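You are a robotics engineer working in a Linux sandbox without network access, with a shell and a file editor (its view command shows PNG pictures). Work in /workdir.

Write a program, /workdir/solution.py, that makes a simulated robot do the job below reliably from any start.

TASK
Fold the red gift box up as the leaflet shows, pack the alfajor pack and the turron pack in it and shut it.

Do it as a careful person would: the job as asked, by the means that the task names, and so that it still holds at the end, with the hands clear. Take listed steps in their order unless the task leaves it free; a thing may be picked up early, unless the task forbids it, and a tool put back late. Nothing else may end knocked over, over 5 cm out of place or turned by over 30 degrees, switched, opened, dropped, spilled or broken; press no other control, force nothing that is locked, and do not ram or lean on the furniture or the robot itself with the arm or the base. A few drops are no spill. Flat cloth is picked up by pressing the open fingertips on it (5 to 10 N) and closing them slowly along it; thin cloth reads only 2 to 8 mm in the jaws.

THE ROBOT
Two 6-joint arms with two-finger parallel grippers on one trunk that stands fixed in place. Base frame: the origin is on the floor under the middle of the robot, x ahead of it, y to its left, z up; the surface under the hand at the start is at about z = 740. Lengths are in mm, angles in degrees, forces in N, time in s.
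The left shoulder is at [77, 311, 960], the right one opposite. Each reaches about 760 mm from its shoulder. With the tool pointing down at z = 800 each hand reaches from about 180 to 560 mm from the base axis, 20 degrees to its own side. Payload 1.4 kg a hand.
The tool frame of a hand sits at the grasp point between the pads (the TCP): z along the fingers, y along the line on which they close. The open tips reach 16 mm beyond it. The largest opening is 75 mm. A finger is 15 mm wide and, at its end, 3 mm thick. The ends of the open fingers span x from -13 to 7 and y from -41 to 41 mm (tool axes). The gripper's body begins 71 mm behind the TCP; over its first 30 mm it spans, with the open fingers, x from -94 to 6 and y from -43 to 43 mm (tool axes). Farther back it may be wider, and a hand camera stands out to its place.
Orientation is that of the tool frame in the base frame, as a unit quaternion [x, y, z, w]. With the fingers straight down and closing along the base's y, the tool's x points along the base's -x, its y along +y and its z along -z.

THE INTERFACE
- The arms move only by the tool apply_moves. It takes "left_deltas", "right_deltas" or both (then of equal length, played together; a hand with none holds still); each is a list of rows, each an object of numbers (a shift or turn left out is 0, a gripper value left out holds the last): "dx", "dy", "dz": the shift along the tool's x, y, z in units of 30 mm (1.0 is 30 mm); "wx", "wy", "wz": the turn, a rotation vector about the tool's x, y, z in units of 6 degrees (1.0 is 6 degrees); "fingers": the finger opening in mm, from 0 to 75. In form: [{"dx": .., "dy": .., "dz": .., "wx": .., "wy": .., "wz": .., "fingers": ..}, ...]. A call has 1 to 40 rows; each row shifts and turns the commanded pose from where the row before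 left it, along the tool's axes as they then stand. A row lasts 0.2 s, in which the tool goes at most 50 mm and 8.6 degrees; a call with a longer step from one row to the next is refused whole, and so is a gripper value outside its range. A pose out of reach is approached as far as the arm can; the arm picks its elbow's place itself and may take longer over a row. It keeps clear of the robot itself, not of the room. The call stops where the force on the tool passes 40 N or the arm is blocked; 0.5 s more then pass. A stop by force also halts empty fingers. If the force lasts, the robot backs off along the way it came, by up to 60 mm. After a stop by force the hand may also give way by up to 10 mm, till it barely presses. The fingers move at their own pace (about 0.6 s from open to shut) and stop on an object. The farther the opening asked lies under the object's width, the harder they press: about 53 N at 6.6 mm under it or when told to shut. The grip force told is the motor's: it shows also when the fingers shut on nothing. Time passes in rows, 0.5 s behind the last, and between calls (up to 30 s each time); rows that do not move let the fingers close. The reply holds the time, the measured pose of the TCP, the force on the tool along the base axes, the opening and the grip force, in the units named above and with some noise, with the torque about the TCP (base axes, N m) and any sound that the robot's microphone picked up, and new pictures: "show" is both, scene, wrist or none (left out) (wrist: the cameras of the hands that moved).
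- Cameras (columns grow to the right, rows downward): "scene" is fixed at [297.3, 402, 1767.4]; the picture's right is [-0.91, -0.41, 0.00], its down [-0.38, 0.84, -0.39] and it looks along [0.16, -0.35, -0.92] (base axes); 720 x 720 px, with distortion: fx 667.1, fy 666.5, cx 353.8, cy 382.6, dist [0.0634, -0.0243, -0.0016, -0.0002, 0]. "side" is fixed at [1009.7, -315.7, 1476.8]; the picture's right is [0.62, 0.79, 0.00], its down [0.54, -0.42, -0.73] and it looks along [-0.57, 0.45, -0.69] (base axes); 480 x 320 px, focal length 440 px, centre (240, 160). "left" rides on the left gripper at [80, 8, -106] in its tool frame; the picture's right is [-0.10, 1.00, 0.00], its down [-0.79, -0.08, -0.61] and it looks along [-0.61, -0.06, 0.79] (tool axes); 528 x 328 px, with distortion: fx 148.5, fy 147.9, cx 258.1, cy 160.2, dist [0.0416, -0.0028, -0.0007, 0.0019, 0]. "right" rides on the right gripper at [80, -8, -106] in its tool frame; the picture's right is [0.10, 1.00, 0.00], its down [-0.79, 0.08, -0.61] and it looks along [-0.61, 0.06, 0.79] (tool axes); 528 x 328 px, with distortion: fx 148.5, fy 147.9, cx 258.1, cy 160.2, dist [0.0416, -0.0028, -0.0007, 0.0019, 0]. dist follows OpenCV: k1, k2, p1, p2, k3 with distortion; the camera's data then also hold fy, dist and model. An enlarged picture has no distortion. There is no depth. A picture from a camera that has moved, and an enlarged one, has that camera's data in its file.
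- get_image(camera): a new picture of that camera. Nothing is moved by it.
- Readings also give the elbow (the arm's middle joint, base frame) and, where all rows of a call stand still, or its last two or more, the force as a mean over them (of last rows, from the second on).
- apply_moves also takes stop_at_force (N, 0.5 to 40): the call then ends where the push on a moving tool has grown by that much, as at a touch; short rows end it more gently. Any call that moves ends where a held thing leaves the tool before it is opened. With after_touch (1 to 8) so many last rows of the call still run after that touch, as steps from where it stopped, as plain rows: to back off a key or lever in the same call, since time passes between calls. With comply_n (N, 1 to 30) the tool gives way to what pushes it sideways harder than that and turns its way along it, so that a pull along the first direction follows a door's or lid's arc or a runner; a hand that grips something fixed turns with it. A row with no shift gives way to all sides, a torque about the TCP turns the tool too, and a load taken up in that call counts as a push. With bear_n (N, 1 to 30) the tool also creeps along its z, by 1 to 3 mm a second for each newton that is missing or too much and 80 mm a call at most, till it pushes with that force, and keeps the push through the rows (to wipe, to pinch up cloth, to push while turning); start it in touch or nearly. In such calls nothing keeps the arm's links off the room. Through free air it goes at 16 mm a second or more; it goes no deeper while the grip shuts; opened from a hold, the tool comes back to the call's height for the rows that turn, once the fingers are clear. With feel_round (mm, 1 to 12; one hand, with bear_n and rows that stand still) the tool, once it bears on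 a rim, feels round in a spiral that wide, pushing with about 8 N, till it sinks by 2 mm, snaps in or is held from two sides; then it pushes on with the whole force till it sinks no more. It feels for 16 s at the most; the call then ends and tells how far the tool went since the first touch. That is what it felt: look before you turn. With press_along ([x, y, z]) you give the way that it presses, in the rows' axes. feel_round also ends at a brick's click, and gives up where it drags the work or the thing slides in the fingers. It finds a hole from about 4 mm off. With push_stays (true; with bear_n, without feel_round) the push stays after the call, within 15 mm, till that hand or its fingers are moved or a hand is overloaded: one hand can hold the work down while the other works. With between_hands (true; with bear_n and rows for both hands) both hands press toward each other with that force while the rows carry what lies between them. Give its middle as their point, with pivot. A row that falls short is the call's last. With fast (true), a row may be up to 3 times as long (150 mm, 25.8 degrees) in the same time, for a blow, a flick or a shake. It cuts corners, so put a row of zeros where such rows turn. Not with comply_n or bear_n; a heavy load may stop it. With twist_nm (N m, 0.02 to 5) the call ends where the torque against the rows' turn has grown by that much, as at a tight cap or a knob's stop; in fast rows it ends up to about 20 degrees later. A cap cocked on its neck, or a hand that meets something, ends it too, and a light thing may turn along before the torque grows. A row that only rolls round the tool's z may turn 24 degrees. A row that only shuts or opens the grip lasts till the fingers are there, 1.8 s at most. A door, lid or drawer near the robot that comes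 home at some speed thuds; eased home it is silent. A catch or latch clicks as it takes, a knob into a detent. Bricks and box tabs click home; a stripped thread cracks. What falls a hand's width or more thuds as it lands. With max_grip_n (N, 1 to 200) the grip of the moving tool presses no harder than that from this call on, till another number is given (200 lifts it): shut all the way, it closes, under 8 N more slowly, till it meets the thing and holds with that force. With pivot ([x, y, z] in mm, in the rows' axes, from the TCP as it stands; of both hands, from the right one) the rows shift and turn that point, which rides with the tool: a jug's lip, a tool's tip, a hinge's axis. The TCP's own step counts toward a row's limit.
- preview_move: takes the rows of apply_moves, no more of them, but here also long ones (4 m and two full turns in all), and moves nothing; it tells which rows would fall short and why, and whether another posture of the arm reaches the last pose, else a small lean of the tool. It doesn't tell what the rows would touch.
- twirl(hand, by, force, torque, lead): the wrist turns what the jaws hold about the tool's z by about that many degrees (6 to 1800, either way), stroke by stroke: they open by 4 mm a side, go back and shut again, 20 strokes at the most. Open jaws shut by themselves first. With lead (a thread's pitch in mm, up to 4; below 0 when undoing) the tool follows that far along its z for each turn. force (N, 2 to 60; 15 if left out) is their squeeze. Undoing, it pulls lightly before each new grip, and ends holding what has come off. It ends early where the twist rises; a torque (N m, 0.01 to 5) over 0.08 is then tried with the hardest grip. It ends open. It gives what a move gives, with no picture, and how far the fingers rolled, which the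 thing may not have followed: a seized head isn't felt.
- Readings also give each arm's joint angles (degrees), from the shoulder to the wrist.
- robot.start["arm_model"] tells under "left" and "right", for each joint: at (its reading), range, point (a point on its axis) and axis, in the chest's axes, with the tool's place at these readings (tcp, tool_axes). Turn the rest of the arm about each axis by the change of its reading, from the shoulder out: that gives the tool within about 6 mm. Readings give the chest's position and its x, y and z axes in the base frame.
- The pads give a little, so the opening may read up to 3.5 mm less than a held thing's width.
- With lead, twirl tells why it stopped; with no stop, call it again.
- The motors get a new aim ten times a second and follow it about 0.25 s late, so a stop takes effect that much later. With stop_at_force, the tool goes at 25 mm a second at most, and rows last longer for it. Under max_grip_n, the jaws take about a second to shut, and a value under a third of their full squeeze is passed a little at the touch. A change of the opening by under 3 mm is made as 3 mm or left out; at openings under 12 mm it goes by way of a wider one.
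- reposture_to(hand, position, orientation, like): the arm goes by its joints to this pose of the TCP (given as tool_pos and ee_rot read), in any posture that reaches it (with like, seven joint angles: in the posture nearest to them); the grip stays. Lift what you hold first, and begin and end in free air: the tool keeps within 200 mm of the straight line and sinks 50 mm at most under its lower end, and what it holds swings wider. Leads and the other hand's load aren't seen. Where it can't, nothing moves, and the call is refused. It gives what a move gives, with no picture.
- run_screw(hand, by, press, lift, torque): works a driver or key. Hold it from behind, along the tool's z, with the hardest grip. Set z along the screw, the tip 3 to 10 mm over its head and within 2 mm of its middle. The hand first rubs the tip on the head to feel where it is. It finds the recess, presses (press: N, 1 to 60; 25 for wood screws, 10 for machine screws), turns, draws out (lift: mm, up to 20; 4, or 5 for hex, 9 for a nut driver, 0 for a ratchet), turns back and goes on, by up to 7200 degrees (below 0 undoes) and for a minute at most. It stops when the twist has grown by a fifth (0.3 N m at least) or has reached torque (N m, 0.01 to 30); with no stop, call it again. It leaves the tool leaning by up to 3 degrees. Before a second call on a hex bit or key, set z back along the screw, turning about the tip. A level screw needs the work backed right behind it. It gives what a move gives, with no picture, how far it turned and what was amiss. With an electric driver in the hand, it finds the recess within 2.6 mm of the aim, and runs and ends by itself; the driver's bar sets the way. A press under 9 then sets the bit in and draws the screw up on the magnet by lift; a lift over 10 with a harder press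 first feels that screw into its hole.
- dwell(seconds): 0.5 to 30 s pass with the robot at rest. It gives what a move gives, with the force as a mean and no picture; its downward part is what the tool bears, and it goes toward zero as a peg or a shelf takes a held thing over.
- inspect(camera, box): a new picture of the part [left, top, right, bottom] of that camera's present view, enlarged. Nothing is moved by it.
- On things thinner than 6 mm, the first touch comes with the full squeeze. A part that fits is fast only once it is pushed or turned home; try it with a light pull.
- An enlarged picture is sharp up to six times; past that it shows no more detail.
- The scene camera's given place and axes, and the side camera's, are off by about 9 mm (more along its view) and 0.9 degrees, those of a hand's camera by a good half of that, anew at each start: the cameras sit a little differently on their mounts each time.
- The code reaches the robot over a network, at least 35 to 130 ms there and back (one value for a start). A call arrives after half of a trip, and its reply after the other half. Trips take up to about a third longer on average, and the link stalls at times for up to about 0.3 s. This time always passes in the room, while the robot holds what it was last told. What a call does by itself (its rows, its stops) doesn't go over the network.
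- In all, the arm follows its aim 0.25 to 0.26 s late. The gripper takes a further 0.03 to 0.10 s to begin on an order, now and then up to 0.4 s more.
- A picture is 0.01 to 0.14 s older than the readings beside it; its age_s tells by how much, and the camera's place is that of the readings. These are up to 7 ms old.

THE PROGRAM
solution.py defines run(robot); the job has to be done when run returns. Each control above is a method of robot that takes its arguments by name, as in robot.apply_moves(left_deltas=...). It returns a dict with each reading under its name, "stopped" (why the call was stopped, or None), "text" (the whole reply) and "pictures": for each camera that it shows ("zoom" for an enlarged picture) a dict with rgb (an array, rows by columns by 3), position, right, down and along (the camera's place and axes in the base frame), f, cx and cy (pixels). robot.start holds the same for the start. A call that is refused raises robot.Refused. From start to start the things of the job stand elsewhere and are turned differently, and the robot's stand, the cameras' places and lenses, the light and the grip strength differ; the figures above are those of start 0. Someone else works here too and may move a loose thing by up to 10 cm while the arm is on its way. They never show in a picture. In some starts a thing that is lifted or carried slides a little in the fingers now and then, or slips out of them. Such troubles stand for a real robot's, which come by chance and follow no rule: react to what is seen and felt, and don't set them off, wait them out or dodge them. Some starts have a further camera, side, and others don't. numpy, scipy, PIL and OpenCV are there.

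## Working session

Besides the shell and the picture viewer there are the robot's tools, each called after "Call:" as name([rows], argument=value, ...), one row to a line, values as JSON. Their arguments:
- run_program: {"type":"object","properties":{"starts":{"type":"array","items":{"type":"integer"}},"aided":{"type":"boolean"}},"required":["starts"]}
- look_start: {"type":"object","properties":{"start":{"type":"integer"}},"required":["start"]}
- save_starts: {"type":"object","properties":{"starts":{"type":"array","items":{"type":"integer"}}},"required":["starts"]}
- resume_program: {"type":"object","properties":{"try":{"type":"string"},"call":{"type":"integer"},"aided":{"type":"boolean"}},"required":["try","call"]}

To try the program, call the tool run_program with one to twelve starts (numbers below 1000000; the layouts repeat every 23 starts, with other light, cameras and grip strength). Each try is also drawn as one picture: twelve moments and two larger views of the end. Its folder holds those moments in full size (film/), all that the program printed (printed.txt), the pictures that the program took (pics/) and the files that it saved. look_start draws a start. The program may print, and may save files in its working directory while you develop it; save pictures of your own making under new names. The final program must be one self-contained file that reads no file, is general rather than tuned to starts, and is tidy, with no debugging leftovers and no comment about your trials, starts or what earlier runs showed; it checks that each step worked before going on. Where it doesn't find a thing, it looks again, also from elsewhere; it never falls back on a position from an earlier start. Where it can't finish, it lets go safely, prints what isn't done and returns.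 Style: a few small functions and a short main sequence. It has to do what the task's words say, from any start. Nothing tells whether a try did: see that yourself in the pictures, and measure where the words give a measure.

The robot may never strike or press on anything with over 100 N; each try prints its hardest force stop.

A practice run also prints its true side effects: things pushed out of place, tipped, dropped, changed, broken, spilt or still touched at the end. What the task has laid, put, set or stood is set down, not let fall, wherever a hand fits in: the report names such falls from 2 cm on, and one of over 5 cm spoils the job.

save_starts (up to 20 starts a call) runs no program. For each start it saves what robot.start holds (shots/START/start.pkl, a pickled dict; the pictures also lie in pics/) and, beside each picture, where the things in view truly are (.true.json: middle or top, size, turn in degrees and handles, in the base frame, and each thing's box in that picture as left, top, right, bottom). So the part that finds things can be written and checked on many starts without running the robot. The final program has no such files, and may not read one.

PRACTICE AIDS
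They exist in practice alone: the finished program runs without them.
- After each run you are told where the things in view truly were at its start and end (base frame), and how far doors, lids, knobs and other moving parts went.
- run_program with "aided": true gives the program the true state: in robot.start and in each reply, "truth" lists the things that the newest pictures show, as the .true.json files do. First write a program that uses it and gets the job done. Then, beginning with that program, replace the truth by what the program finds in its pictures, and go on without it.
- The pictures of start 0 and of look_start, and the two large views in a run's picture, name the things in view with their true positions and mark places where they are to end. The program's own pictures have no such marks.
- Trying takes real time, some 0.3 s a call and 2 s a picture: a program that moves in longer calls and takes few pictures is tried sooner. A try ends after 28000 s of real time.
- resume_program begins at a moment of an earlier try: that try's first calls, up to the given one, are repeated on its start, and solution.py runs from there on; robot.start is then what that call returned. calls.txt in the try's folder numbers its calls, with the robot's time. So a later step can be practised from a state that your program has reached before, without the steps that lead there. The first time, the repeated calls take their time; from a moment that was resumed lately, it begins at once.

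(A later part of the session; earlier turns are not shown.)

```bash
cd /workdir && cat src/e_fold.py
```

```text
# ---------------------------------------------------------------- bending creases

class Touch(NamedTuple):
    """A fingertip's place in the plane across a crease: out along the flat panel and up from its underside.

    The fingers point in, slope degrees below the flat panel; aside is how far that fingertip lies outside the tool's axis,
    and shift moves it along the crease.
    """
    out: float
    up: float
    slope: float
    force: tuple = (0, 0)
    fingers: float = 0
    aside: float = 0
    shift: float = 0


def across(job, arm, panel, offset, legs, least=0):
    """Goals for lists of touches, offset along a panel's crease. The hand leans along the crease as little as its reach allows."""
    parent, crease, way, _ = PANELS[panel]
    frame = fold(job.box, job.angles)[parent]
    origin = place(frame, (*crease, 0) + offset * abs(np.cross(Z, way)))
    out, up = frame[:3, :3] @ way, frame[:3, 2]
    side = np.cross(up, out)
    side *= np.sign(side @ (origin - arm.shoulder))
    choices = sorted(product(range(0, 49, 12), range(least, 49, 12)), key=sum)

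    def goal(touch, leans):
        lean = np.interp(touch.slope, (20, 50), leans)
        along = -cos(lean) * (cos(touch.slope) * out + sin(touch.slope) * up) + sin(lean) * side
        tip = origin + touch.shift * side + touch.out * out + (touch.up + 6 * sin(lean) * sin(touch.slope)) * up
        finger = np.sign(np.cross(side, -up) @ out) * touch.aside
        return Goal(tool(tip, along, side, finger), touch.fingers, touch.force[0] * out + touch.force[1] * up, finger)

    return within_reach(arm, ([[goal(touch, leans) for touch in leg] for leg in legs] for leans in choices))


def pushing(angle, radius, slope, force=2):
    """The shut fingertips behind a panel that is bent by this angle."""
    return Touch(radius * cos(angle) + 4 * sin(angle), radius * sin(angle) - 4 * cos(angle) + CARD / 2, slope,
                 (-force * sin(angle), force * cos(angle)))


def hover(job, plan, height=50, eyes=()):
    """Bring the hands over the first goals that plan() gives, and follow the box if it is no longer there."""
    for _ in range(3):
        go(job, {arm: lifted(arm, goal, height) for arm, goal in plan().items()})
        if locate(job, eyes, job.loose) < 15:
            return
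    raise Failed("the box does not stay in its place")


def let_go(job, arm, height=90):
    T = arm.true()
    job.rig.move({arm: [Goal(raised(T, 8)), Goal(raised(T, height))]})


def pinch_up(job, panel, offset, length, angle=55):
    """Bend a flat panel open with one hand: a fingertip bears down on the crease, the other grips the edge, and the hand tilts."""
    rig, arm, width = job.rig, job.rig.left, length + 10

    def tilted(by, fingers=length - 16, force=22):
        return Touch(-2.5, CARD, 87.5 + by, (0, -force - by / 8), fingers, -max(fingers, length - 3) / 2 - 1.2 - 2 * cos(by))

    def plan():
        return across(job, arm, panel, offset, [
            [tilted(tilt, width)],
            [tilted(tilt + by) for by in (0, 0, 0, 0.7, 1.4, 2.2, 3, 5, 7)],
            [*map(tilted, np.linspace(11, angle, 10))]])

    for tilt in (1, 0.3, 1.7, 1, 0.3, 1.7):
        hover(job, lambda: {arm: plan()[0][0]}, 30, [arm])
        (down,), *bend = plan()
        press(job, {arm: down})
        for leg in bend:
            if arm.opening > length - 11:
                rig.move({arm: leg}, SLOW, holding=False, max_grip_n=11)
        held, T = arm.opening > length - 11, arm.true(force=arm.force)
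        dev.snap(rig, "left")  #D
        rig.move({arm: [Goal(T, width), Goal(raised(T, 20)), Goal(raised(T, 70))]}, max_grip_n=200)
        if held:
            job.angles[panel] = 26
            return
    raise Failed(f"the {panel} slipped off the fingertip")


def crease(job, arm, path, back, seconds=6):
    """Push a panel along the path, give its crease time to set, and ease off along the way back."""
    job.rig.move({arm: path}, 15, holding=arm.opening > 1)
    dev.zoom(job.rig, job.box[:3, 3], 260)  #D
    job.rig.wait(seconds)
    job.rig.move({arm: back})


def loosen_front(job):
    lay_out(job)
    park(job, job.rig.right)
    pinch_up(job, "front", -25, 65)


def loosen_flap(job):
    pinch_up(job, "flap", 0, 57.4)


def raise_back_wall(job):
    """The right hand holds the floor down. The left swings the lid up taut by its flap, then pushes the wall itself over."""
    left, right = job.rig.arms

    def holding():
        return across(job, right, "front", 0, [[Touch(-34, CARD + 2, 46, (0, -16))]])[0][0]

    def by_flap(angle, pull=0, fingers=0, depth=33):
        slope = max(38, angle - 14)
        return Touch(180 * cos(angle) + depth * cos(slope), 180 * sin(angle) + depth * sin(slope) + CARD / 2, slope,
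                     (pull * cos(angle), pull * sin(angle)), fingers)

    def plan():
        return across(job, left, "back", 0, [
            [by_flap(0, 0, 44, 70), by_flap(0, 0, 44), by_flap(0)],
            [by_flap(angle, 4.5) for angle in range(5, 106, 10)],
            [by_flap(90, 2), by_flap(75, 1), by_flap(62), by_flap(62, 0, 40), by_flap(60, 0, 40, 80)]])

    hover(job, lambda: {right: holding(), left: plan()[0][0]})
    press(job, {right: holding()})
    grip, swing, back = plan()
    job.rig.move({left: grip})
    if left.opening < 1:
        raise Failed("the flap is not between the fingers")
    crease(job, left, swing, back, 3)
    arc = [pushing(angle, 55, slope, 3) for angle, slope in ((50, 14), (65, 20), (80, 32), (95, 44), (110, 48), (125, 52), (140, 55))]
    under, push, back = across(job, left, "back", 0, [
        [Touch(215, 165, 35), Touch(150, 85, 15), Touch(60, 40, 14)], arc, arc[-2:2:-1] + [Touch(20, 58, 40), Touch(150, 110, 50)]])
    job.rig.move({left: under})
    crease(job, left, push, back)
    job.angles.update(back=80, flap=0)
    job.loose = ["back"]
    locate(job, free=["back", "lid", "flap"])
    let_go(job, right)
    if job.angles["back"] < 60:
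        raise Failed("the back wall does not stand")


def raise_front_wall(job):
    left, right = job.rig.arms

    def holding():
        return Goal(resting(job.box @ tool((-25, 21, 0), (sin(18), 0, -cos(18)), X), 0, CARD), 0, -14 * Z)

    arc = [pushing(angle, 52, 48, 1 + angle / 50) for angle in range(20, 141, 15)]
    above, push, back = across(job, right, "front", -25, [
        [Touch(80, 60, 48)], [Touch(80, 35, 48), Touch(77, 5, 48), Touch(54, 5, 48)] + arc, arc[-3:2:-2] + [Touch(60, 70, 48)]])
    job.rig.move({left: [Goal(job.box @ tool(tip, X - Z, X)) for tip in ((30, 230, 260), (30, 0, 260))]}, FAST)
    job.rig.move({left: [Goal(raised(holding().pose, 30))], right: above}, FAST)
    press(job, {left: holding()})
    crease(job, right, push, back)
    job.angles["front"] = 79
    locate(job, free=["front"])
    if job.angles["front"] < 55:
        raise Failed("the front wall does not stand")
    job.angles["front"] = 79
    let_go(job, left, 200)
    park(job, right)


# ---------------------------------------------------------------- ears and side walls

def outward(arm):
    """The side of the box, along its x, that is this arm's once the lid stands away from the robot."""
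    return -arm.side


def by_front_wall(job, course, seconds=0):
    """Grip the front wall with the left hand and take the box along the two lists of poses that course() gives, resting between them."""
    arm = job.rig.left

    def legs(lean):
        grip = fold(np.eye(4), job.angles)["front"] @ tool((-24, -90, CARD / 2), (sin(lean), cos(lean), 0), X)
        there, back = course()
        end = (there + back)[-1]
        return [[Goal(job.box @ grip @ pose(-55 * Z), 54), Goal(job.box @ grip, 54), Goal(job.box @ grip, 0)],
                [Goal(box @ grip, 0) for box in there],
                [Goal(box @ grip, 0) for box in back]
                + [Goal(end @ grip, 30), Goal(end @ grip @ pose(-52 * Z), 30), Goal(end @ pose(-40 * Y) @ grip @ pose(-68 * Z), 30)]]

    def plan():
        return within_reach(arm, map(legs, (0, 15, 30, 45, -15)))

    hover(job, lambda: {arm: plan()[0][0]}, 0, [arm])
    (grip, there, back), end = plan(), sum(course(), [])[-1]
    job.rig.move({arm: grip})
    if arm.opening < 1:
        raise Failed("the front wall is not between the fingers")
    crease(job, arm, there, back, seconds)
    job.box = end


def sliding(start, target):
    turn = wrap(yaw_of(target) - yaw_of(start))
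    return [on_table(*(start + k * (target - start))[:2, 3], yaw_of(start) + k * turn) for k in np.linspace(0, 1, 8)]


def rolling(box, side):
    """Poses that tip the box onto a flat side wall, which bends that wall's crease, and poses that set it back."""
    poses = [box @ about((side * 93.2, 0, 0), side * angle * Y) for angle in range(0, 61, 10)]
    return poses, poses[::-1]


def station(job, y, room):
    """A place for the box with its lid away from the robot and this much room to the right; moved to the left, it turns to the robot."""
    further = np.clip(job.right + room - y, 0, 125)
    return on_table(min(435, job.far - 215), y + further, further / 14 - 85)


def bring_to(job, target, slack=20):
    """Slide the standing box to the target, unless it is there."""
    def course():
        aside = on_table(job.box[0, 3], target[1, 3], yaw_of(job.box))
        return sliding(job.box, aside)[1::3] + sliding(aside, target)[1::2], []

    locate(job, [], job.loose)
    if not is_near(job.box, target, slack):
        park(job, *job.rig.arms)
        by_front_wall(job, course, 0.5)
        park(job, job.rig.left)


def sweep(job, arm, wall):
    """Goals for a fingertip to push an ear round by its far end, so that its wall stays put, and goals to leave it."""
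    s, ear = outward(arm), f"{arm.name} {wall} ear"

    def legs(slopes, skews):
        def behind(angle, out=0, gap=3, force=1):
            frame = fold(job.box, {**job.angles, ear: angle})[ear]
            tip = place(frame, (s * (np.interp(angle, (10, 50), (138, 134)) + out), PANELS[wall][2][1] * np.interp(angle, (70, 135), (95, 82)), -gap))
            slope, skew = np.interp(angle, (20, 90), slopes), np.interp(angle, (20, 110), skews)
            return Goal(tool(tip, job.box[:3, :3] @ (-s * cos(slope) * cos(skew), cos(slope) * sin(skew), -sin(slope)), Z), 0, force * frame[:3, 2])

        return ([behind(0, 20, 20, 0), behind(0, 0, 20, 0), behind(0), *map(behind, np.linspace(12, 135, 10))],
                [behind(105), behind(75, 0, 12, 0), behind(60, 5, 50, 0)])

    if wall == "back":
        return within_reach(arm, (legs((38, 38), (skew, skew)) for skew in (32, 42)), 6)
    return within_reach(arm, (legs((45, slope), (first, last)) for last, slope, first in product((10, 20), (45, 56, 66), (10, 20, 30))))


def fold_ears(job, arm, helper):
    """Sweep both ears of the arm's side in, while the helper pins the other side wall to the table."""
    ears = [f"{arm.name} {wall} ear" for wall in ("front", "back")]

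    def holding():
        return pressing(helper, place(job.box, (outward(helper) * 185, -10, 0)), -14 * Z)

    bring_to(job, station(job, 130, 245), 30)
    hover(job, lambda: {arm: sweep(job, arm, "front")[0][0], helper: holding()}, 30, [arm])
    press(job, {helper: holding()})
    for wall, ear in zip(("front", "back"), ears):
        crease(job, arm, *sweep(job, arm, wall), 4)
        job.angles[ear] = 77
    job.angles["front"] = 75
    let_go(job, helper, 60)
    job.rig.move({arm: [Goal(raised(sweep(job, arm, "front")[0][0].pose, 30))]})
    locate(job, [arm], ["back"] + ears)
    let_go(job, arm, 40)
    if min(job.angles[ear] for ear in ears) < 40:
        raise Failed("an ear is not folded in")
    job.angles.update(dict.fromkeys(ears, 77))


def fold_left_ears(job):
    fold_ears(job, job.rig.left, job.rig.right)


def fold_right_ears(job):
    fold_ears(job, job.rig.right, job.rig.left)
    park(job, job.rig.right)


def side_legs(job, arm):
    """Goals to get under a side wall, to push it up and begin to roll it, and to roll its inner wall down inside."""
    def fork(top, roll, reach, force=0):
        """One fingertip behind the outer wall, the other on the inner wall; that and the narrow top are rolled over by these angles."""
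        inward = 6.8 * sin(top) + reach * sin(roll) - 1.5 * cos(roll) + 3
        up = 66.6 + 6.8 * cos(top) + reach * cos(roll) + 1.5 * sin(roll)
        low = min(52, up - 0.5)
        span = np.hypot(inward, up - low)
        return Touch(3, low, np.degrees(np.arctan2(inward, up - low)), (0, -force), span, span / 2, np.interp(roll, (30, 90), (0, 32)))

    return across(job, arm, arm.name + " outer", -8, [
        [Touch(148, 40, 35), Touch(135, 33, 35), Touch(102, 34, 33)],
        [Touch(80, 41, 28), Touch(62, 45, 25), pushing(48, 64, 22), pushing(62, 60, 18), pushing(74, 56, 14), pushing(86, 52, 10, 1),
         Touch(3, 52, 10, (0, 0), 36, 18), *(fork(roll / 2, roll, 57 - roll / 4, 4 * sin(roll) ** 2) for roll in range(15, 91, 15))],
        [fork(70, 90, 22, 4), fork(90, 100, 13, 4), fork(105, 118, 13, 5), fork(105, 138, 20, 4), fork(100, 152, 34, 3), fork(95, 156, 54, 3),
         fork(90, 180, 50)]], 48)


def lock_side(job, arm, roll_in):
    """Roll the inner wall in and squeeze it flat; then, with a light grip, press on its top with the palm till the tabs click."""
    rig, clicks = job.rig, job.rig.clicks

    def astride(height, fingers=0, force=0):
        return Goal(job.box @ tool((outward(arm) * 89.8, 24, height), (0, sin(48), -cos(48)), Y), fingers, -force * Z)

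    rig.move({arm: roll_in[:-1]}, SLOW, holding=False, max_grip_n=25)
    dev.snap(rig, "left")  #D
    for _ in range(2):
        if rig.clicks == clicks:
            rig.move({arm: [astride(20)] * 4}, SLOW, holding=False, max_grip_n=200)
            dev.snap(rig, "left")  #D
            rig.move({arm: [astride(20)] * 3}, SLOW, holding=False, max_grip_n=3)
        for force in range(0, 37, 3):
            if rig.clicks > clicks or arm.force[2] > 34:
                break
            rig.move({arm: [astride(15, 0, force)]}, SLOW, holding=False)
    rig.move({arm: [astride(20), astride(20, 30), astride(20, 30), astride(100, 30)]}, holding=False, max_grip_n=200)
    dev.snap(rig, "left")  #D
    if rig.clicks == clicks:
        raise Failed("the tabs did not click home")
    job.angles.update({f"{arm.name} {part}": 90 for part in ("outer", "top", "inner", "front ear", "back ear")}, back=89, front=89)


def draw_upright(job, *walls):
    """The left hand lays a finger's long edge on the top corner of each wall's left ear and draws it in; it keeps hold of the last.

    Returns the goals by which the hand can leave.
    """
    arm = job.rig.left

    def legs(skew):
        def on_ear(wall, angle, lift=0, force=0):
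            side = PANELS[wall][2][1]
            corner = -94, side * (43 + 60.7 * cos(angle) - 30.3 * sin(angle)), CARD / 2 + 60.7 * sin(angle) + 30.3 * cos(angle) + lift
            return Goal(job.box @ tool(corner, (cos(41), skew, -sin(41)), -Z) @ pose((40, 0, 39)), 20, -force * Z)

        def draw(wall, start):
            return [on_ear(wall, start, 14), on_ear(wall, start), *(on_ear(wall, angle, 0, 10) for angle in np.linspace(start, 96, 8))]

        above = [Goal(job.box @ tool((-115, -20, 170), (cos(45), skew, -sin(45)), bulge), 20) for bulge in (Z, -Z)]
        return [above + [on_ear("front", 80, 25)], *(draw(wall, min(job.angles[wall], 75)) for wall in walls)]

    above, *draws = within_reach(arm, map(legs, (0.1, 0.2, 0, 0.3, -0.1)), 6)
    job.rig.move({arm: above}, FAST)
    for wall, draw in zip(walls, draws):
        job.rig.move({arm: [Goal(raised(arm.true(), 12)), *draw]}, 12, holding=False)
        dev.snap(job.rig, "left")  #D
        if arm.force[2] < 4:
            raise Failed(f"the finger missed the {wall} wall's ear")
        job.angles[wall] = 80
    return above[1::-1]


def loosen_side(job, arm, target):
    """Take the box to the target and tip it onto the arm's side wall, till that stands off the table."""
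    def course():
        over, back = rolling(target, outward(arm))
        return sliding(job.box, target)[1::2] + over, back

    wall = arm.name + " outer"
    for _ in range(3):
        by_front_wall(job, course, 3)
        job.angles[wall] = 29
        locate(job, [], job.loose + [wall])
        if job.angles[wall] > 22:
            return
    raise Failed(f"the {arm.name} side wall does not stand off the table")


def close_right_side(job):
    """The inner wall only clears the ears while the long walls stand upright, which the left hand sees to."""
    rig = job.rig
    left, right = rig.arms

    def holding(back=0):
        return Goal(resting(job.box @ tool((-20, 0, 0), (sin(36), 0, -cos(36)), X), 0, CARD) @ pose(-back * Z), 0, -14 * Z * (not back))

    bring_to(job, station(job, 130, 245), 30)
    away = draw_upright(job, "back")
    let_go(job, left, 25)
    rig.move({left: away}, FAST)
    loosen_side(job, right, station(job, 130, 245))
    hover(job, lambda: {right: side_legs(job, right)[0][0], left: holding(80)}, 10, [right])
    under, over, roll_in = side_legs(job, right)
    rig.move({right: under})
    press(job, {left: holding()})
    rig.move({right: over}, 12, holding=False)
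    dev.zoom(job.rig, job.box[:3, 3], 200)  #D
    rig.move({left: [Goal(raised(holding(back).pose, 6)) for back in (1, 90)]})
    away = draw_upright(job, "front", "back")
    lock_side(job, right, roll_in)
    job.loose = []
    let_go(job, left, 25)
    rig.move({left: away}, FAST)
    park(job, right)


def close_left_side(job):
    """The right hand holds the box by the side that is done."""
    rig = job.rig
    left, right = rig.arms

    def on_wall(height, fingers, force=0):
        return Goal(job.box @ tool((89.8, -12, height), (0, sin(33), -cos(33)), Y), fingers, -force * Z)

    job.angles.update({"left front ear": 85, "left back ear": 85})
    loosen_side(job, left, station(job, 65, 115))
    hover(job, lambda: {left: side_legs(job, left)[0][0], right: on_wall(80, 40)}, 10, rig.arms)
    under, over, roll_in = side_legs(job, left)
    rig.move({left: under, right: [on_wall(80, 40), on_wall(44, 40), on_wall(44, 0), on_wall(44, 0, 8)]})
    rig.move({left: over}, 12, holding=False)
    lock_side(job, left, roll_in)
    rig.move({right: [on_wall(44, 36), on_wall(130, 36)]})
    park(job, *rig.arms)
    job.loose = ["lid"]
```

```bash
cd /workdir && cat src/f_pack.py src/g_lid.py src/z_main.py
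```

```text
# ---------------------------------------------------------------- packing

def find_pack(job, name):
    """A pack's top, as the scene camera has it, or else the right hand's camera from a few places over the table."""
    rig, arm = job.rig, job.rig.right
    score, top = find_label(rig.scene_view(), name, MID_TABLE, 380)
    dev.log("  scene label", name, round(score, 2), top[:3, 3], round(yaw_of(top)))  #D
    for spot in product((400, 530), (-330, -190, -60), [TABLE + 28]):
        if score < SEEN:
            rig.move({arm: [viewpoint(arm, spot + 20 * Z, 10, 0, 0)]}, FAST)
            score, top = find_label(rig.hand_view(arm), name, pose(spot), 90)
            dev.log("  hand label", name, round(score, 2), top[:3, 3], round(yaw_of(top)))  #D
    if score < SEEN:
        raise Failed(f"the {name} is not to be seen")
    return top


def astride(top, fingers, lift=0, ahead=0):
    """The fingers on both sides of a pack whose top has this pose, pointing down and along its x."""
    return Goal(top @ tool((ahead - 2, 0, lift - 14.5), (sin(38), 0, -cos(38)), X), fingers)


def pick_pack(job, name):
    rig, arm = job.rig, job.rig.right
    top = find_pack(job, name)
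    for _ in range(4):
        top = max((top, top @ pose(turn=180 * Z)), key=lambda way: arm.room([astride(way, 72), astride(way, 72, 65, 5)]))
        go(job, {arm: within_reach(arm, (astride(top, 72, 65, ahead) for ahead in (-10, 5, 20)), 3)})
        score, seen = find_label(rig.hand_view(arm), name, top, 110)
        dev.log("  close label", name, round(score, 2), seen[:3, 3], round(yaw_of(seen)))  #D
        if score < SEEN:
            raise Failed(f"the {name} is no longer to be seen")
        top, before = seen @ pose(turn=180 * Z * (seen[:3, 0] @ top[:3, 0] < 0)), top
        if np.linalg.norm(step(before, top), axis=1).max() < 20:
            rig.move({arm: [astride(top, 72, lift) for lift in (30, 0, 0)]})
            rig.move({arm: [astride(top, 0)]}, max_grip_n=20)
            if not 43 < arm.opening < 52:
                raise Failed(f"the {name} is not between the fingers")
            return top
    raise Failed(f"the {name} does not stay in its place")


def packed(job, x):
    """Whether something hides the red floor at this place, where the walls let the scene camera look in."""
    view = job.rig.scene_view()
    eye = place(inv(job.box), view.pose[:3, 3])
    spots = np.array([*product(range(x - 16, x + 17, 4), range(-40, 51, 5), [CARD + 20])], float)
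    at_rim = spots + (eye - spots) * 45 / (eye[2] - CARD - 20)
    spots = spots[(abs(at_rim[:, :2]) < (82, 54)).all(1)]
    dev.log("  packed", len(spots), np.percentile(sample(view.warm, view.project(place(job.box, spots))), (25, 50, 75)) * 100)  #D
    return np.median(sample(view.warm, view.project(place(job.box, spots)))) < 0.33


def put_pack(job, name, x):
    """Lay the pack across the box with its end against the back wall, which leaves room for the flap at the front."""
    rig, arm = job.rig, job.rig.right

    def at(x, y, height, fingers=None):
        return astride(job.box @ pose((x, y, CARD + 20), 90 * Z), fingers, height)

    bring_to(job, station(job, 65, 115))
    top = pick_pack(job, name)
    way_back = [astride(top, 0, lift) for lift in (40, 5, 0)]
    try:
        rig.move({arm: way_back[:1]})
        locate(job, [], job.loose)
        way_back.insert(0, at(170, -50, 85))
        rig.move({arm: [way_back[0], at(x, -30, 85)]})
        way_back.insert(0, at(x, -30, 85))
        locate(job, [arm], job.loose)
        rig.move({arm: [at(x, -15, 80), at(x, 8, 73), at(x, 8, 45), at(x, 14, 20), at(x, 13, -1)]}, 15)
    except rig.troubles:
        if arm.opening > 40:
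            rig.move({arm: way_back})
        raise
    rig.move({arm: [at(x, 13, -1, 55), at(x, 13, -1), at(x, 3, 85), at(170, -50, 100)]}, holding=False, max_grip_n=200)
    park(job, arm)
    locate(job, [], job.loose)
    if not packed(job, x):
        raise Failed(f"the {name} is not in its place in the box")


def pack_alfajor(job):
    put_pack(job, "alfajor", -31)


def pack_turron(job):
    put_pack(job, "turron", 31)


# ---------------------------------------------------------------- the lid

def panel_at(job, panel, angle, lid=0):
    return fold(job.box, {**job.angles, "lid": lid, panel: angle})[panel]


def fold_flap(job):
    arm = job.rig.right

    def on_flap(angle, fingers=0, back=0):
        return Goal(panel_at(job, "flap", angle) @ tool((48 + back, 269, CARD / 2), -X, Y), fingers)

    bring_to(job, station(job, 65, 115))
    hover(job, lambda: {arm: on_flap(0, 50)}, 55, [arm])
    job.rig.move({arm: [Goal(raised(on_flap(0).pose, 45)), on_flap(0, 50), on_flap(0)]})
    if arm.opening < 1:
        raise Failed("the flap is not between the fingers")
    crease(job, arm, [*map(on_flap, range(15, 106, 15))], [on_flap(85), on_flap(62), on_flap(62, 24), on_flap(62, 24, 50)], 5)
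    let_go(job, arm, 35)
    job.angles["flap"] = 60


def fold_wings(job):
    """Both at once, so that the box is not turned; they go past the right angle in turns, to keep the wrists apart."""
    rig = job.rig

    def on_wing(arm, angle, fingers=0, lift=0, slope=16):
        s = outward(arm)
        grip = tool((s * 113, 190, CARD / 2), (-s * cos(slope), -sin(slope), 0), Y)
        return Goal(panel_at(job, arm.name + " wing", angle) @ pose(lift * Y) @ grip, fingers)

    def both(*stages, **options):
        rig.move({arm: [on_wing(arm, *stage) for stage in stages] for arm in rig.arms}, **options)

    bring_to(job, station(job, 65, 115), 16)
    hover(job, lambda: {arm: on_wing(arm, 0, 44, 0, 38) for arm in rig.arms}, 60, rig.arms)
    both((0, 44, 50, 38), (0, 44, 0, 38))
    both((0, 0, 0, 38), max_grip_n=15)
    if min(arm.opening for arm in rig.arms) < 1:
        raise Failed("a wing is not between the fingers")
    both((15, 0, 0, 31), (30, 0, 0, 24), (45, 0, 0, 19), (60,), (78,))
    for ahead in rig.arms:
        rig.move({arm: [on_wing(arm, angle if arm is ahead else 184 - angle) for angle in (92, 106)] for arm in rig.arms})
        dev.zoom(job.rig, job.box[:3, 3], 200)  #D
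        rig.wait(4)
    both((75,), (60,), (60, 20), (60, 20, 55, 25), max_grip_n=200)
    job.angles.update({"left wing": 60, "right wing": 60})


def lead_wings_in(job):
    """With a fingertip of each hand behind the lid and the other on a wing, tip the lid till the wings are between the side walls."""
    rig = job.rig

    def fork(arm, out, gap, fingers, lid=0, lift=0):
        s = outward(arm)
        lagging = panel_at(job, "lid", lid) @ about((0, 204, 0), min(0, 48 - lid) * X)
        return Goal(lagging @ tool((s * out, 204 + lift, fingers / 2 - gap), (-s * cos(33), -sin(33), 0), Y), fingers)

    def forks(*stages):
        rig.move({arm: [fork(arm, *stage) for stage in stages] for arm in rig.arms}, 12, holding=False)

    hover(job, lambda: {arm: fork(arm, 126, 8, 47) for arm in rig.arms}, 45, rig.arms)
    forks((126, 8, 47, 0, 30), (126, 8, 47), (93, 7, 47), (69, 4, 38))
    dev.zoom(job.rig, job.box[:3, 3], 200)  #D
    forks(*((69, 0, 34, lid) for lid in range(9, 46, 9)), (71, 0, 30, 54), (73, 0, 27, 61), (74, 0, 26, 68))
    dev.zoom(job.rig, job.box[:3, 3], 200)  #D
    rig.wait(6)
    forks((73, 0, 27, 58), (71, 4, 34, 46), (105, 8, 42, 42), (115, 8, 42, 25, 70))
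    job.angles.update({"lid": 38, "left wing": 87, "right wing": 87})
    job.loose = []
    dev.zoom(job.rig, job.box[:3, 3], 200)  #D


def side_look(job):
    """Measure the lid, which the right hand's camera sees in profile, and its flap."""
    rig, free = job.rig, ["lid", "flap"]
    locate(job)
    go(job, {rig.right: Goal(job.box @ tool((190, 0, 110), (-cos(28), 0.3, -sin(28)), Z), 75)})
    views = [rig.hand_view(rig.right), rig.scene_view()]
    for _ in range(2):
        job.angles = match_angles(views, job.box, job.angles, free)
    job.box, job.angles, points = fit_box(views, job.box, job.angles, free, 4, (7, 4, 2))
    dev.log("  side look", points, {k: round(job.angles[k]) for k in free})  #D


def shut_lid(job):
    """The left hand backs the box. One finger of the right bends the flap in; the other brings the lid down and presses it home."""
    rig = job.rig
    left, right = rig.arms

    def backing(gap, lift=0):
        return Goal(job.box @ tool((0, 66.5 + gap, 36 + lift), (sin(62), 0, -cos(62)), Y), 0)

    def fork(lid, flap, reach, on_lid=0, on_flap=3, gap=0):
        behind, ahead = pushing(lid - gap, np.interp(flap, (45, 100), (88, 76)), 0, on_lid), pushing(lid + flap, reach, 0, on_flap)
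        tip = np.array(ahead[:2]) + 114.8 * np.array([cos(lid), sin(lid)])
        rise, run = tip - behind[:2]
        span = np.hypot(rise, run) - 4
        return Touch(*tip, max(0, np.degrees(np.arctan2(-rise, run))), np.add(behind.force, ahead.force), span, -span / 2 - 2)

    def on_lid(lid, fingers, force):
        return pushing(lid, 76, 6, force)._replace(fingers=fingers, aside=fingers / 2 + 2)

    def plan():
        lid, back = job.angles["lid"], min(job.angles["lid"] - 2, 44)
        return across(job, right, "lid", -10, [
            [fork(lid, 45, 46, 0, 0, 3), *(fork(*stage) for stage in np.linspace((lid, 60, 47, 0, 2, 3), (back, 126, 45, 0, 3, 1), 7))],
            [fork(*stage) for stage in np.linspace((back + 5, 126, 45, 1.5), (71, 122, 36, 1.5), 7)],
            [fork(73, 106, 30, 1.5, 0), on_lid(75, 50, 2), on_lid(75, 75, 2), on_lid(84, 75, 4), on_lid(92, 75, 9)]], 48)

    side_look(job)
    go(job, {left: backing(30, 50)})
    rig.move({left: [backing(30), backing(10), backing(-6)]}, 15)
    hover(job, lambda: {right: plan()[0][0]}, 30, [right])
    bend, tuck, shut = plan()
    rig.move({right: bend}, 10, holding=False)
    dev.snap(job.rig, "right")  #D
    rig.move({right: tuck[:5]}, SLOW, holding=False)  #D
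    dev.snap(job.rig, "right")  #D
    tuck = tuck[5:]  #D
    rig.move({right: tuck}, SLOW, holding=False)
    dev.snap(job.rig, "right")  #D
    rig.move({right: shut}, SLOW, holding=False)
    rig.move({left: [backing(30), backing(40, 70)]})
    rig.wait(4)
    let_go(job, right, 60)
    job.angles.update(lid=90, flap=90)
    park(job, left)
    side_look(job)
    park(job, right)
    dev.zoom(job.rig, job.box[:3, 3], 200)  #D
    if job.angles["lid"] < 77:
        raise Failed("the lid is not shut")


# ---------------------------------------------------------------- the job

def clear_hands(job):
    """Open the hands, draw them back along their fingers and park them, as far as each of these can be done."""
    rig = job.rig
    with suppress(*rig.troubles):
        rig.move({arm: [Goal(arm.true(), min(75, arm.opening + 15))] for arm in rig.arms}, holding=False, max_grip_n=200)
    for arm in rig.arms:
        with suppress(*rig.troubles):
            rig.move({arm: within_reach(arm, [[Goal(arm.true() @ pose(-back * Z))] for back in (60, 30, 0)], 1)}, holding=False)
        with suppress(*rig.troubles):
            park(job, arm)


def attempt(job, action, tries=3):
    """Do a step, and begin it anew if it goes wrong. Returns what went wrong last, if it never worked."""
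    for again in range(tries):
        try:
            if again and job.box is not None:
                locate(job, [], job.loose)
            return action(job)
        except job.rig.troubles as trouble:
            dev.log("FAILED", action.__name__, trouble)  #D
            reason = str(trouble)
            if action.__name__ not in dev.retry: return reason  #D
            clear_hands(job)
    return reason


def run(robot):
    robot = dev.wrap(robot)  #D
    job = Job(robot)
    steps = [("finding the box", survey),
             ("calibrating the arms", learn_arms),
             ("loosening the front wall", loosen_front),
             ("loosening the tuck flap", loosen_flap),
             ("raising the back wall", raise_back_wall),
             ("raising the front wall", raise_front_wall),
             ("folding the left ears", fold_left_ears),
             ("folding the right ears", fold_right_ears),
             ("closing the right side", close_right_side),
             ("closing the left side", close_left_side),
             ("packing the alfajor", pack_alfajor),
             ("packing the turron", pack_turron),
             ("folding the tuck flap", fold_flap),
             ("folding the wings", fold_wings),
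             ("leading the wings in", lead_wings_in),
             ("shutting the lid", shut_lid)]
    steps = dev.begin(job, [(f.__name__, f) for _, f in steps])  #D
    for done, (name, action) in enumerate(steps):
        dev.save(name, job)  #D
        trouble = attempt(job, action)
        if trouble:
            print(f"Stopped while {name}: {trouble}. Not done: {', '.join(name for name, _ in steps[done:])}.")
            return
    dev.save("end", job)  #D
```

```bash
cd /workdir && cat dev.py; cat ov.sh lg.sh ends.sh; cat look.py zooms.py; cat t28.py
```

```text
# dev-only helper, pasted in front of the program by build.py
import json as _json, pickle as _pickle, time as _time, numpy as _np
_np.set_printoptions(precision=1,suppress=True,linewidth=220)
def short(k): return k.replace(' wall','').replace('wall ','').replace('left ','L').replace('right ','R').replace('front ear','Fe').replace('back ear','Be').replace('lid wing','wing').replace('tuck ','')
class Dev:
    def __init__(s):
        s.f=open('log.txt','w'); s.calls=0; s.truth={}; s.clock=0; s.n=0; s.retry=RETRY
    def log(s,*a): print(f'[{s.calls} {s.clock:.0f}s]',*a,file=s.f,flush=True)
    def wrap(s,robot):
        class W:
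            start=robot.start; Refused=robot.Refused
            def __getattr__(w,n):
                def f(**kw):
                    r=getattr(robot,n)(**kw); s.calls+=1; s.clock=r.get('clock',s.clock)
                    for t in r.get('truth') or []: s.truth[t['name'].replace('red gift box ','')]=dict(t,call=s.calls)
                    for l in r['text'].split('\n'):
                        if any(k in l for k in('short','stopped','sound','click','heard','thud')): s.log('!!',l[:230])
                    return r
                return f
        return W()
    def moved(s,rig,paths,reply):
        for arm in paths:
            T=arm.true(force=arm.force); g=paths[arm][-1].pose
            s.log('   ',arm.name[0].upper(),'tip',place(T,(1,0,16)),'off',place(T,(1,0,16))-place(g,(1,0,16)),'F',arm.force,'w',arm.opening)
    def saw(s,reply):
        T={k:t for k,t in s.truth.items() if t['call']==s.calls}
        if T and any(abs(t.get('now',0))>0.9 for t in T.values()):
            b=T.get('red gift box')
            s.log('    truth',(b['centre'],b['yaw'],b['tilt']) if b else '',' '.join(f"{short(k)}={t['now']:.0f}" for k,t in sorted(T.items()) if abs(t.get('now',0))>1.9))
    def keep(s,job,cam,v,free):
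        d={k:x for k,x in vars(v).items() if k not in('rgb','red','warm','card')}
        _pickle.dump(dict(view=d,jpg=cv2.imencode('.jpg',v.rgb[...,::-1].astype('uint8'),[cv2.IMWRITE_JPEG_QUALITY,97,cv2.IMWRITE_JPEG_SAMPLING_FACTOR,0x111111])[1],box=job.box,angles=job.angles,free=list(free),reads=[a.read for a in job.rig.arms],tools=[a.true() for a in job.rig.arms],truth=s.truth,step=s.step),open(f'look_{s.calls:03d}_{cam}.pkl','wb'))
    def snap(s,rig,*cams):
        for c in cams: s.saw(rig.robot.get_image(camera=c))
    def zoom(s,rig,point,mm=160,cam='scene'):
        if cam not in rig.robot.start['pictures'] and cam not in s.cams: return
        v=s.cams[cam]; u,w=v.project(point); h=v.focal[0]*mm/_np.linalg.norm(point-v.pose[:3,3]); H,W=v.red.shape
        s.saw(rig.robot.inspect(camera=cam,box=[int(max(0,u-h)),int(max(0,w-h)),int(min(W,u+h)),int(min(H,w+h))]))
    def save(s,name,job):
        rig=job.rig; s.step=name
        st=dict(calls=s.calls,name=name,scene=rig.scene_pose,arms=[{k:v for k,v in vars(a).items()} for a in rig.arms],job={k:v for k,v in vars(job).items() if k!='rig'},
                cams={k:{a:b for a,b in vars(v).items() if a not in('rgb','red','warm','card')}|{'shape':v.red.shape} for k,v in s.cams.items()})
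        _pickle.dump(st,open(f'state_{name}.pkl','wb')); s.log('=== state before',name,'call',s.calls)
    def begin(s,job,steps):
        rig=job.rig; r=rig.robot.start
        s.cams={k:View(p) for k,p in (r.get('pictures') or {}).items() if k in('scene','side')}
        first=0
        if r['clock']>1:
            key=_np.r_[r['left_tool_pos'],r['right_tool_pos']]
            st=min((_pickle.loads(b) for b in STATES),key=lambda t:_np.linalg.norm(_np.r_[t['arms'][0]['read'][:3,3],t['arms'][1]['read'][:3,3]]-key))
            rig.scene_pose=st['scene']; s.calls=st['calls']
            for a,d in zip(rig.arms,st['arms']):
                vars(a).update(d)
                if 'drops' in d: a.drop=_np.median(a.__dict__.pop('drops') or [0])
            vars(job).update(st['job']); first=[n for n,_ in steps].index(FIRST or st['name'])
            for k,d in st['cams'].items():
                v=View.__new__(View); vars(v).update(d); v.red=_np.zeros(d['shape']); s.cams[k]=v
        last=[n for n,_ in steps].index(LAST)+1 if LAST else len(steps)
        return steps[first:last]
dev=Dev()
#!/bin/bash
# ov.sh <run no>: failures and sounds per start
for d in /workdir/runs/$1*; do echo "${d##*/}: $(grep -E "FAILED|!!| room |before end" $d/log.txt | grep -v "click, click" | sed -E 's/=== state before //; s/ call [0-9]+//; s/ \(the readings.*//; s/the commanded pose.*//; s/  +/ /g' | cut -c1-130 | tr '\n' ';')"; done
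#!/bin/bash
# lg.sh <run glob, e.g. 050_start6> [from step] [to step]   (V=grep -v pattern, W=width, KEEP=x)
d=$(ls -d /workdir/runs/*$1 | tail -1); echo $d $(date +%T)
awk -v a="${2:-.}" -v b="${3:-NEVER}" '/=== state before/{ if($0~b && on) exit; if($0~a) on=1 } on' $d/log.txt | grep -v -E "${V:-^$}" | sed -E "s/  */ /g; s/ (LBe|LFe|RBe|RFe|Linner|Louter|Ltop|Rinner|Router|Rtop|back|front)=(8[7-9]|9[0-2])${KEEP}//g; s/\[ /[/g" | cut -c1-${W:-230}
#!/bin/bash
for d in /workdir/runs/$1*; do echo "${d##*/}: $(grep truth $d/log.txt | tail -1 | sed -E 's/  +/ /g' | cut -c1-260)"; done
"""look.py run call[_cam] ... : montage of kept looks with the model drawn"""
exec(open('load.py').read())
import sys
def load_look(p):
    d=pickle.load(open(p,'rb')); rgb=cv2.imdecode(d['jpg'],1)[...,::-1].astype(np.float32)
    v=View.__new__(View); vars(v).update(d['view']); v.rgb=rgb; r,g,b=np.moveaxis(rgb,2,0)
    v.red=(r-g)/(r+g+20); v.warm=(r-b)/(r+b+20); v.card=np.where(v.red>0.28,1.0,np.where(v.red>0.03,-1.0,0.0))
    if 'scene' in p:
        for a,T in zip((Arm('left',1),Arm('right',-1)),d['reads']): v.overlook(np.array(a.chain(a.joints(T)))[:,:3,3],70)
    return v,d
def draw(v,box,angles,col=(0,255,0),im=None):
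    im=np.ascontiguousarray(v.rgb[...,::-1].astype(np.uint8)) if im is None else im
    for n,F in fold(box,angles).items():
        if n: cv2.polylines(im,[np.int32(v.project(place(F,np.linspace(OUTLINES[n],np.roll(OUTLINES[n],-1,0),5,axis=1).reshape(-1,3))).clip(-3000,3000))],True,col,1)
    return im
if __name__=='__main__' and sys.argv[0].endswith('look.py'):
    ims=[]; run=None
    for a in sys.argv[1:]:
        if 'start' in a: run=a; continue
        for p in sorted(glob.glob(f'runs/{run}/look_{int(a):03d}_*.pkl')):
            v,d=load_look(p); im=draw(v,d['box'],d['angles'])
            if 'scene' in p:
                c=v.project(d['box'][:3,3]); h=int(v.focal[0]*380/np.linalg.norm(d['box'][:3,3]-v.pose[:3,3])); im=cv2.copyMakeBorder(im,500,500,500,500,0)[int(c[1])+500-h:int(c[1])+500+h,int(c[0])+500-h:int(c[0])+500+h]; im=cv2.resize(im,(528,528))
            im=cv2.copyMakeBorder(im,0,528-im.shape[0],0,0,0); cv2.putText(im,p[5:-4],(4,14),0,0.5,(255,255,0),1); ims.append(im)
    n=min(3,len(ims)); ims+=[ims[0]*0]*(-len(ims)%n)
    cv2.imwrite('/tmp/m.png',np.vstack([np.hstack(ims[i:i+n]) for i in range(0,len(ims),n)]))
"""zooms.py run call ... : pictures that the program took at these log call numbers"""
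import sys,glob,re,cv2,numpy as np,os
ims=[]
def index(run):
    calls=[l.split() for l in open(f'runs/{run}/calls.txt') if l.strip() and l.split()[0].isdigit()]
    pic=[int(c[0]) for c in calls if c[3] in('get_image','inspect')]
    fs=[f for f in sorted(glob.glob(f'runs/{run}/pics/*.png')) if not os.path.basename(f).startswith('000')]
    return dict(zip(pic[-len(fs):],fs))
for a in sys.argv[1:]:
    if 'start' in a: run=a; I=index(run); continue
    im=cv2.imread(I[int(a)]); k=528/max(im.shape[:2]); im=cv2.resize(im,None,fx=k,fy=k,interpolation=cv2.INTER_AREA)
    im=cv2.copyMakeBorder(im,0,528-im.shape[0],0,528-im.shape[1],0); cv2.putText(im,f'{run} {a}',(4,14),0,0.5,(255,255,0),1); ims.append(im)
n=min(3,len(ims)) if len(ims)!=4 else 2; ims+=[ims[0]*0]*(-len(ims)%n)
rows=[np.hstack(ims[i:i+n]) for i in range(0,len(ims),n)]
rows=[r[:np.nonzero(r.any(axis=(1,2)))[0].max()+1] for r in rows]
cv2.imwrite('/tmp/m.png',np.vstack(rows))
exec(open('fake.py').read())
import sys,os
from multiprocessing import Pool
ROOM={0:(260,760,-128),1:(192,690,-180),2:(296,740,-66),3:(236,724,-24),4:(284,720,10),5:(224,688,-120),6:(272,752,-252),7:(348,868,-152),8:(296,756,-216),9:(268,760,-110),10:(236,724,-54),11:(176,664,-112),12:(292,712,-124),13:(168,652,-197),14:(240,672,-136),15:(244,700,29),16:(304,780,-152),17:(188,655,-174),18:(280,736,-148),19:(236,696,-170),20:(244,744,-192),21:(336,792,-64),22:(152,620,-144)}
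if not os.path.exists('packs.pkl'):
    P={}
    for n in range(23):
        st=pickle.load(open(f'shots/{n}/start.pkl','rb')); v=View(st['pictures']['scene']); box,v.pose=find_blank(v)
        P[n]=box,{k:find_label(v,k,pose((450,-100,TABLE+28)),380) for k in LABELS}
    pickle.dump(P,open('packs.pkl','wb'))
P=pickle.load(open('packs.pkl','rb'))
class V: pass
Rig.scene_view=lambda s:None; Rig.hand_view=lambda s,a:None
packed=lambda *a:True
STEPS=eval(sys.argv[2]) if len(sys.argv)>2 else (loosen_front,loosen_flap,raise_back_wall,raise_front_wall,fold_left_ears,fold_right_ears,close_right_side,close_left_side,pack_alfajor,pack_turron,fold_flap,fold_wings,lead_wings_in,shut_lid)
Fake.hold=lambda s,h: 48 if s.pack else 30 if s.lid else min(s.w[h],66)
def f(n):
    global find_label
    box,packs=P[n]
    good=[p for s,p in packs.values() if s>0.6] or [pose((430,-200,768),30*Z)]
    def find_label(view,name,near,reach): return 1,(packs[name][1] if packs[name][0]>0.6 else good[0])
    job=Job(Fake()); F=job.rig.robot; F.job=job; job.box=box; job.near,job.far,job.right=ROOM[n]; out=[]
    for s in STEPS:
        F.track=[]; F.pack='pack' in s.__name__; F.lid=s is shut_lid; F.held=48 if F.pack else 2
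        try: s(job)
        except Failed as e: out.append(f'FAILED {s.__name__} {e}'); break
        r=report(job); v=np.array(r[1:r.index(']')].split(),int) if r else np.full(6,999)
        if (v<(5,215,150,145,12,-9)).any(): out.append(f'{s.__name__} {r[:r.index(" at")]}')
    return f'{n} t={F.t:.0f} '+'; '.join(out)
with Pool(2) as p: print('\n'.join(p.map(f,eval(sys.argv[1]))))
```

```bash
cd /workdir && export OMP_NUM_THREADS=1 && nproc && time python3 t28.py "range(23)" 2>&1 | cut -c1-330
```

```text
1
0 t=389 raise_front_wall [  6 246 228 174  11  30]; fold_left_ears [  6 168 221 340  99  27]
1 t=412 raise_front_wall [  6 246 234 173  10  30]; fold_left_ears [  6 168 227 340  99  27]
2 t=417 raise_front_wall [  6 246 250 173  11  30]; fold_left_ears [  6 168 206 348  99  27]; fold_right_ears [  4 246 245 353  99  27]
3 t=402 loosen_front [  6 168 223 474  99  11]; raise_front_wall [  6 246 229 174  11  30]; fold_left_ears [  6 168 176 357  99  27]; fold_right_ears [  4 246 206 356  99  27]; close_right_side [  6 205 226 251  40  20]
4 t=394 raise_front_wall [  6 246 238 174  11  30]; fold_left_ears [  5 168 164 365  99  27]; fold_wings [  0 261 278 150  58  71]
5 t=406 loosen_front [  6 205 236 325  99   5]; raise_front_wall [  6 246 229 174  11  30]; fold_left_ears [  6 168 223 340  99  27]
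6 t=413 raise_front_wall [  6 246 226 175  11  30]; fold_left_ears [  6 168 219 340  99  27]
7 t=390 raise_front_wall [  6 246 300 172  10  30]; pack_alfajor [  4 205 226 455  99  40]
8 t=394 raise_front_wall [  6 246 250 173  11  30]; fold_left_ears [  6 168 232 340  99  27]
9 t=404 raise_front_wall [  6 246 229 174  11  30]; fold_left_ears [  6 168 223 341  99  27]
10 t=393 loosen_front [  6 205 181 567  99   7]; raise_front_wall [  6 246 229 174  11  30]; fold_left_ears [  6 168 202 351  99  27]; fold_right_ears [  4 246 239 353  99  27]
11 t=408 raise_front_wall [  6 246 226 175  11  30]; fold_left_ears [  4 168 219 340  99  27]
12 t=402 raise_front_wall [  6 246 246 173  11  30]; fold_left_ears [  6 168 232 340  99  27]
13 t=399 raise_front_wall [  6 246 229 174  11  30]; fold_left_ears [  6 168 223 340  99  27]
14 t=408 loosen_front [  4 205 214 364  99   8]; raise_front_wall [  6 246 226 175  11  30]; fold_left_ears [  6 168 219 340  99  27]
15 t=406 raise_front_wall [  6 246 229 174  11  30]; fold_left_ears [  6 168 164 365  99  27]; fold_wings [  0 261 275 150  58  71]
16 t=406 raise_front_wall [  6 246 258 173  11  30]; fold_left_ears [  6 168 232 340  99  27]
17 t=396 loosen_front [  6 205 236 491  99   5]; raise_front_wall [  6 246 229 174  11  30]; fold_left_ears [  6 168 223 340  99  27]
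18 t=406 raise_front_wall [  6 246 231 174  11  30]; fold_left_ears [  6 168 222 340  99  27]
19 t=404 loosen_front [  6 168 236 348  99   5]; raise_front_wall [  6 246 229 174  11  30]; fold_left_ears [  6 168 223 340  99  27]
20 t=412 raise_front_wall [  6 246 229 174  11  30]; fold_left_ears [  6 168 223 340  99  27]
21 t=404 raise_front_wall [  6 246 290 173  10  30]; fold_left_ears [  6 168 206 349  99  27]; fold_right_ears [  4 246 244 353  99  27]
22 t=397 raise_front_wall [  6 246 204 174  11  30]; fold_left_ears [  6 168 196 334  99  27]; close_right_side [  8 168 200 251  39  20]
real	2m1.477s
user	3m50.410s
sys	0m0.256s
```

```bash
cd /workdir && ./ov.sh 056; cat ears.py; ls runs | tail -20
```

```text
056_start1: [3 2s] box [388. 116.] 144 room 192.0 676.0 -171.86278689531318;[47 74s] !! stopped in row 2 (right hand): the force on the tool passed its limit at 40 N;[47 74s] FAILED loosen_front a move was cut short: stopped in row 2 (right hand): the force on the tool passed its limit at 40 N;[357 633s] end;
056_start11: [3 2s] box [348. 144.] -112 room 176.0 664.0 -107.3235767409379;[46 72s] !! stopped in row 5 (left hand): the force on the tool passed its limit at 52 N;[46 72s] FAILED loosen_front a move was cut short: stopped in row 5 (left hand): the force on the tool passed its limit at 52 N;[362 634s] end;
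056_start13: [3 2s] box [376. 44.] -48 room 176.0 656.0 -196.2086501952233;[275 452s] FAILED close_left_side the tabs did not click home;[327 544s] !! stopped in row 13 (right hand): the held thing left the tool; ;[327 544s] FAILED pack_turron a move was cut short: stopped in row 13 (right hand): the held thing left the tool; ;[421 702s] end;
056_start15: [3 2s] box [420. 200.] -56 room 244.0 696.0 27.50301740966794;[50 75s] !! stopped in row 3 (left hand): the force on the tool passed its limit at 47 N;[50 75s] FAILED loosen_front a move was cut short: stopped in row 3 (left hand): the force on the tool passed its limit at 47 N;[152 258s] FAILED fold_left_ears an ear is not folded in;[179 304s] FAILED fold_left_ears an ear is not folded in;[216 366s] FAILED fold_left_ears an ear is not folded in;
056_start2: [3 2s] box [488. 240.] -116 room 296.0 740.0 -65.18218304407829;[207 357s] !! stopped in row 7 (right hand): the held thing left the tool; ;[253 432s] !! stopped in row 1 (right hand): the held thing left the tool; ;[253 432s] FAILED pack_alfajor a move was cut short: stopped in row 1 (right hand): the held thing left the tool; ;[363 616s] end;
056_start22: [3 2s] box [376. 108.] -52 room 160.0 620.0 -140.8323742583737;[356 608s] end;
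056_start3: [3 2s] box [476. 176.] -32 room 240.0 724.0 -19.170350613900595;[201 362s] !! stopped in row 8 (right hand): the held thing left the tool; ;[232 420s] !! stopped in row 8 (left hand): the held thing left the tool; ;[363 640s] FAILED shut_lid the lid is not shut;[395 684s] end;
056_start4: [3 2s] box [464. 208.] -8 room 284.0 720.0 -46.64443161377659;[196 353s] !! stopped in row 8 (right hand): the held thing left the tool; ;[328 585s] end;
import sys,glob,re
for d in sorted(sum((glob.glob(f'runs/{r}*') for r in sys.argv[1:]),[])):
    L=open(d+'/log.txt').read()
    out=[]
    for st in('fold_left_ears','fold_right_ears'):
        m=re.search(f'before {st}(.*?)(=== state|$)',L,re.S)
        if not m: continue
        lines=m[1].split('\n'); k=next((i for i,l in enumerate(lines) if 'drop' in l),None)
        if k is None: continue
        T=lambda l:(lambda g:(float(g[1]),float(g[2]),float(g[3])))(re.search(r'\(\[([-\d.]+), ([-\d.]+), [-\d.]+\], ([-\d.]+)',l))
        b=[l for l in lines[:k] if 'truth (' in l][-1]; a=[l for l in lines[k:] if 'truth (' in l][:3]
        F=re.search(r'F \[(.*?)\]',lines[k-1])[1].split()[-1]
        s=st[5].upper(); g=lambda l,n:(re.search(f' {n}=(-?\\d+)',l) or [0,'?'])[1]
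        out.append(f"{s} y{T(b)[1]:.0f} N{F} front {g(b,'front')}>{g(a[0],'front')} ear {g(a[0],s+'Fe')} turn {T(a[0])[2]-T(b)[2]:.0f} | back {g(a[0],'back')}>{g(a[1],'back')} ear {g(a[1],s+'Be')} turn {T(a[1])[2]-T(a[0])[2]:.0f}")
    print(d[5:],' ## '.join(out))
053_start1
053_start11
053_start17
053_start2
053_start21
053_start22
053_start3
053_start4
054_start21
055_start17
056_start1
056_start11
056_start13
056_start15
056_start2
056_start22
056_start3
056_start4
057_start1
057_start15
```

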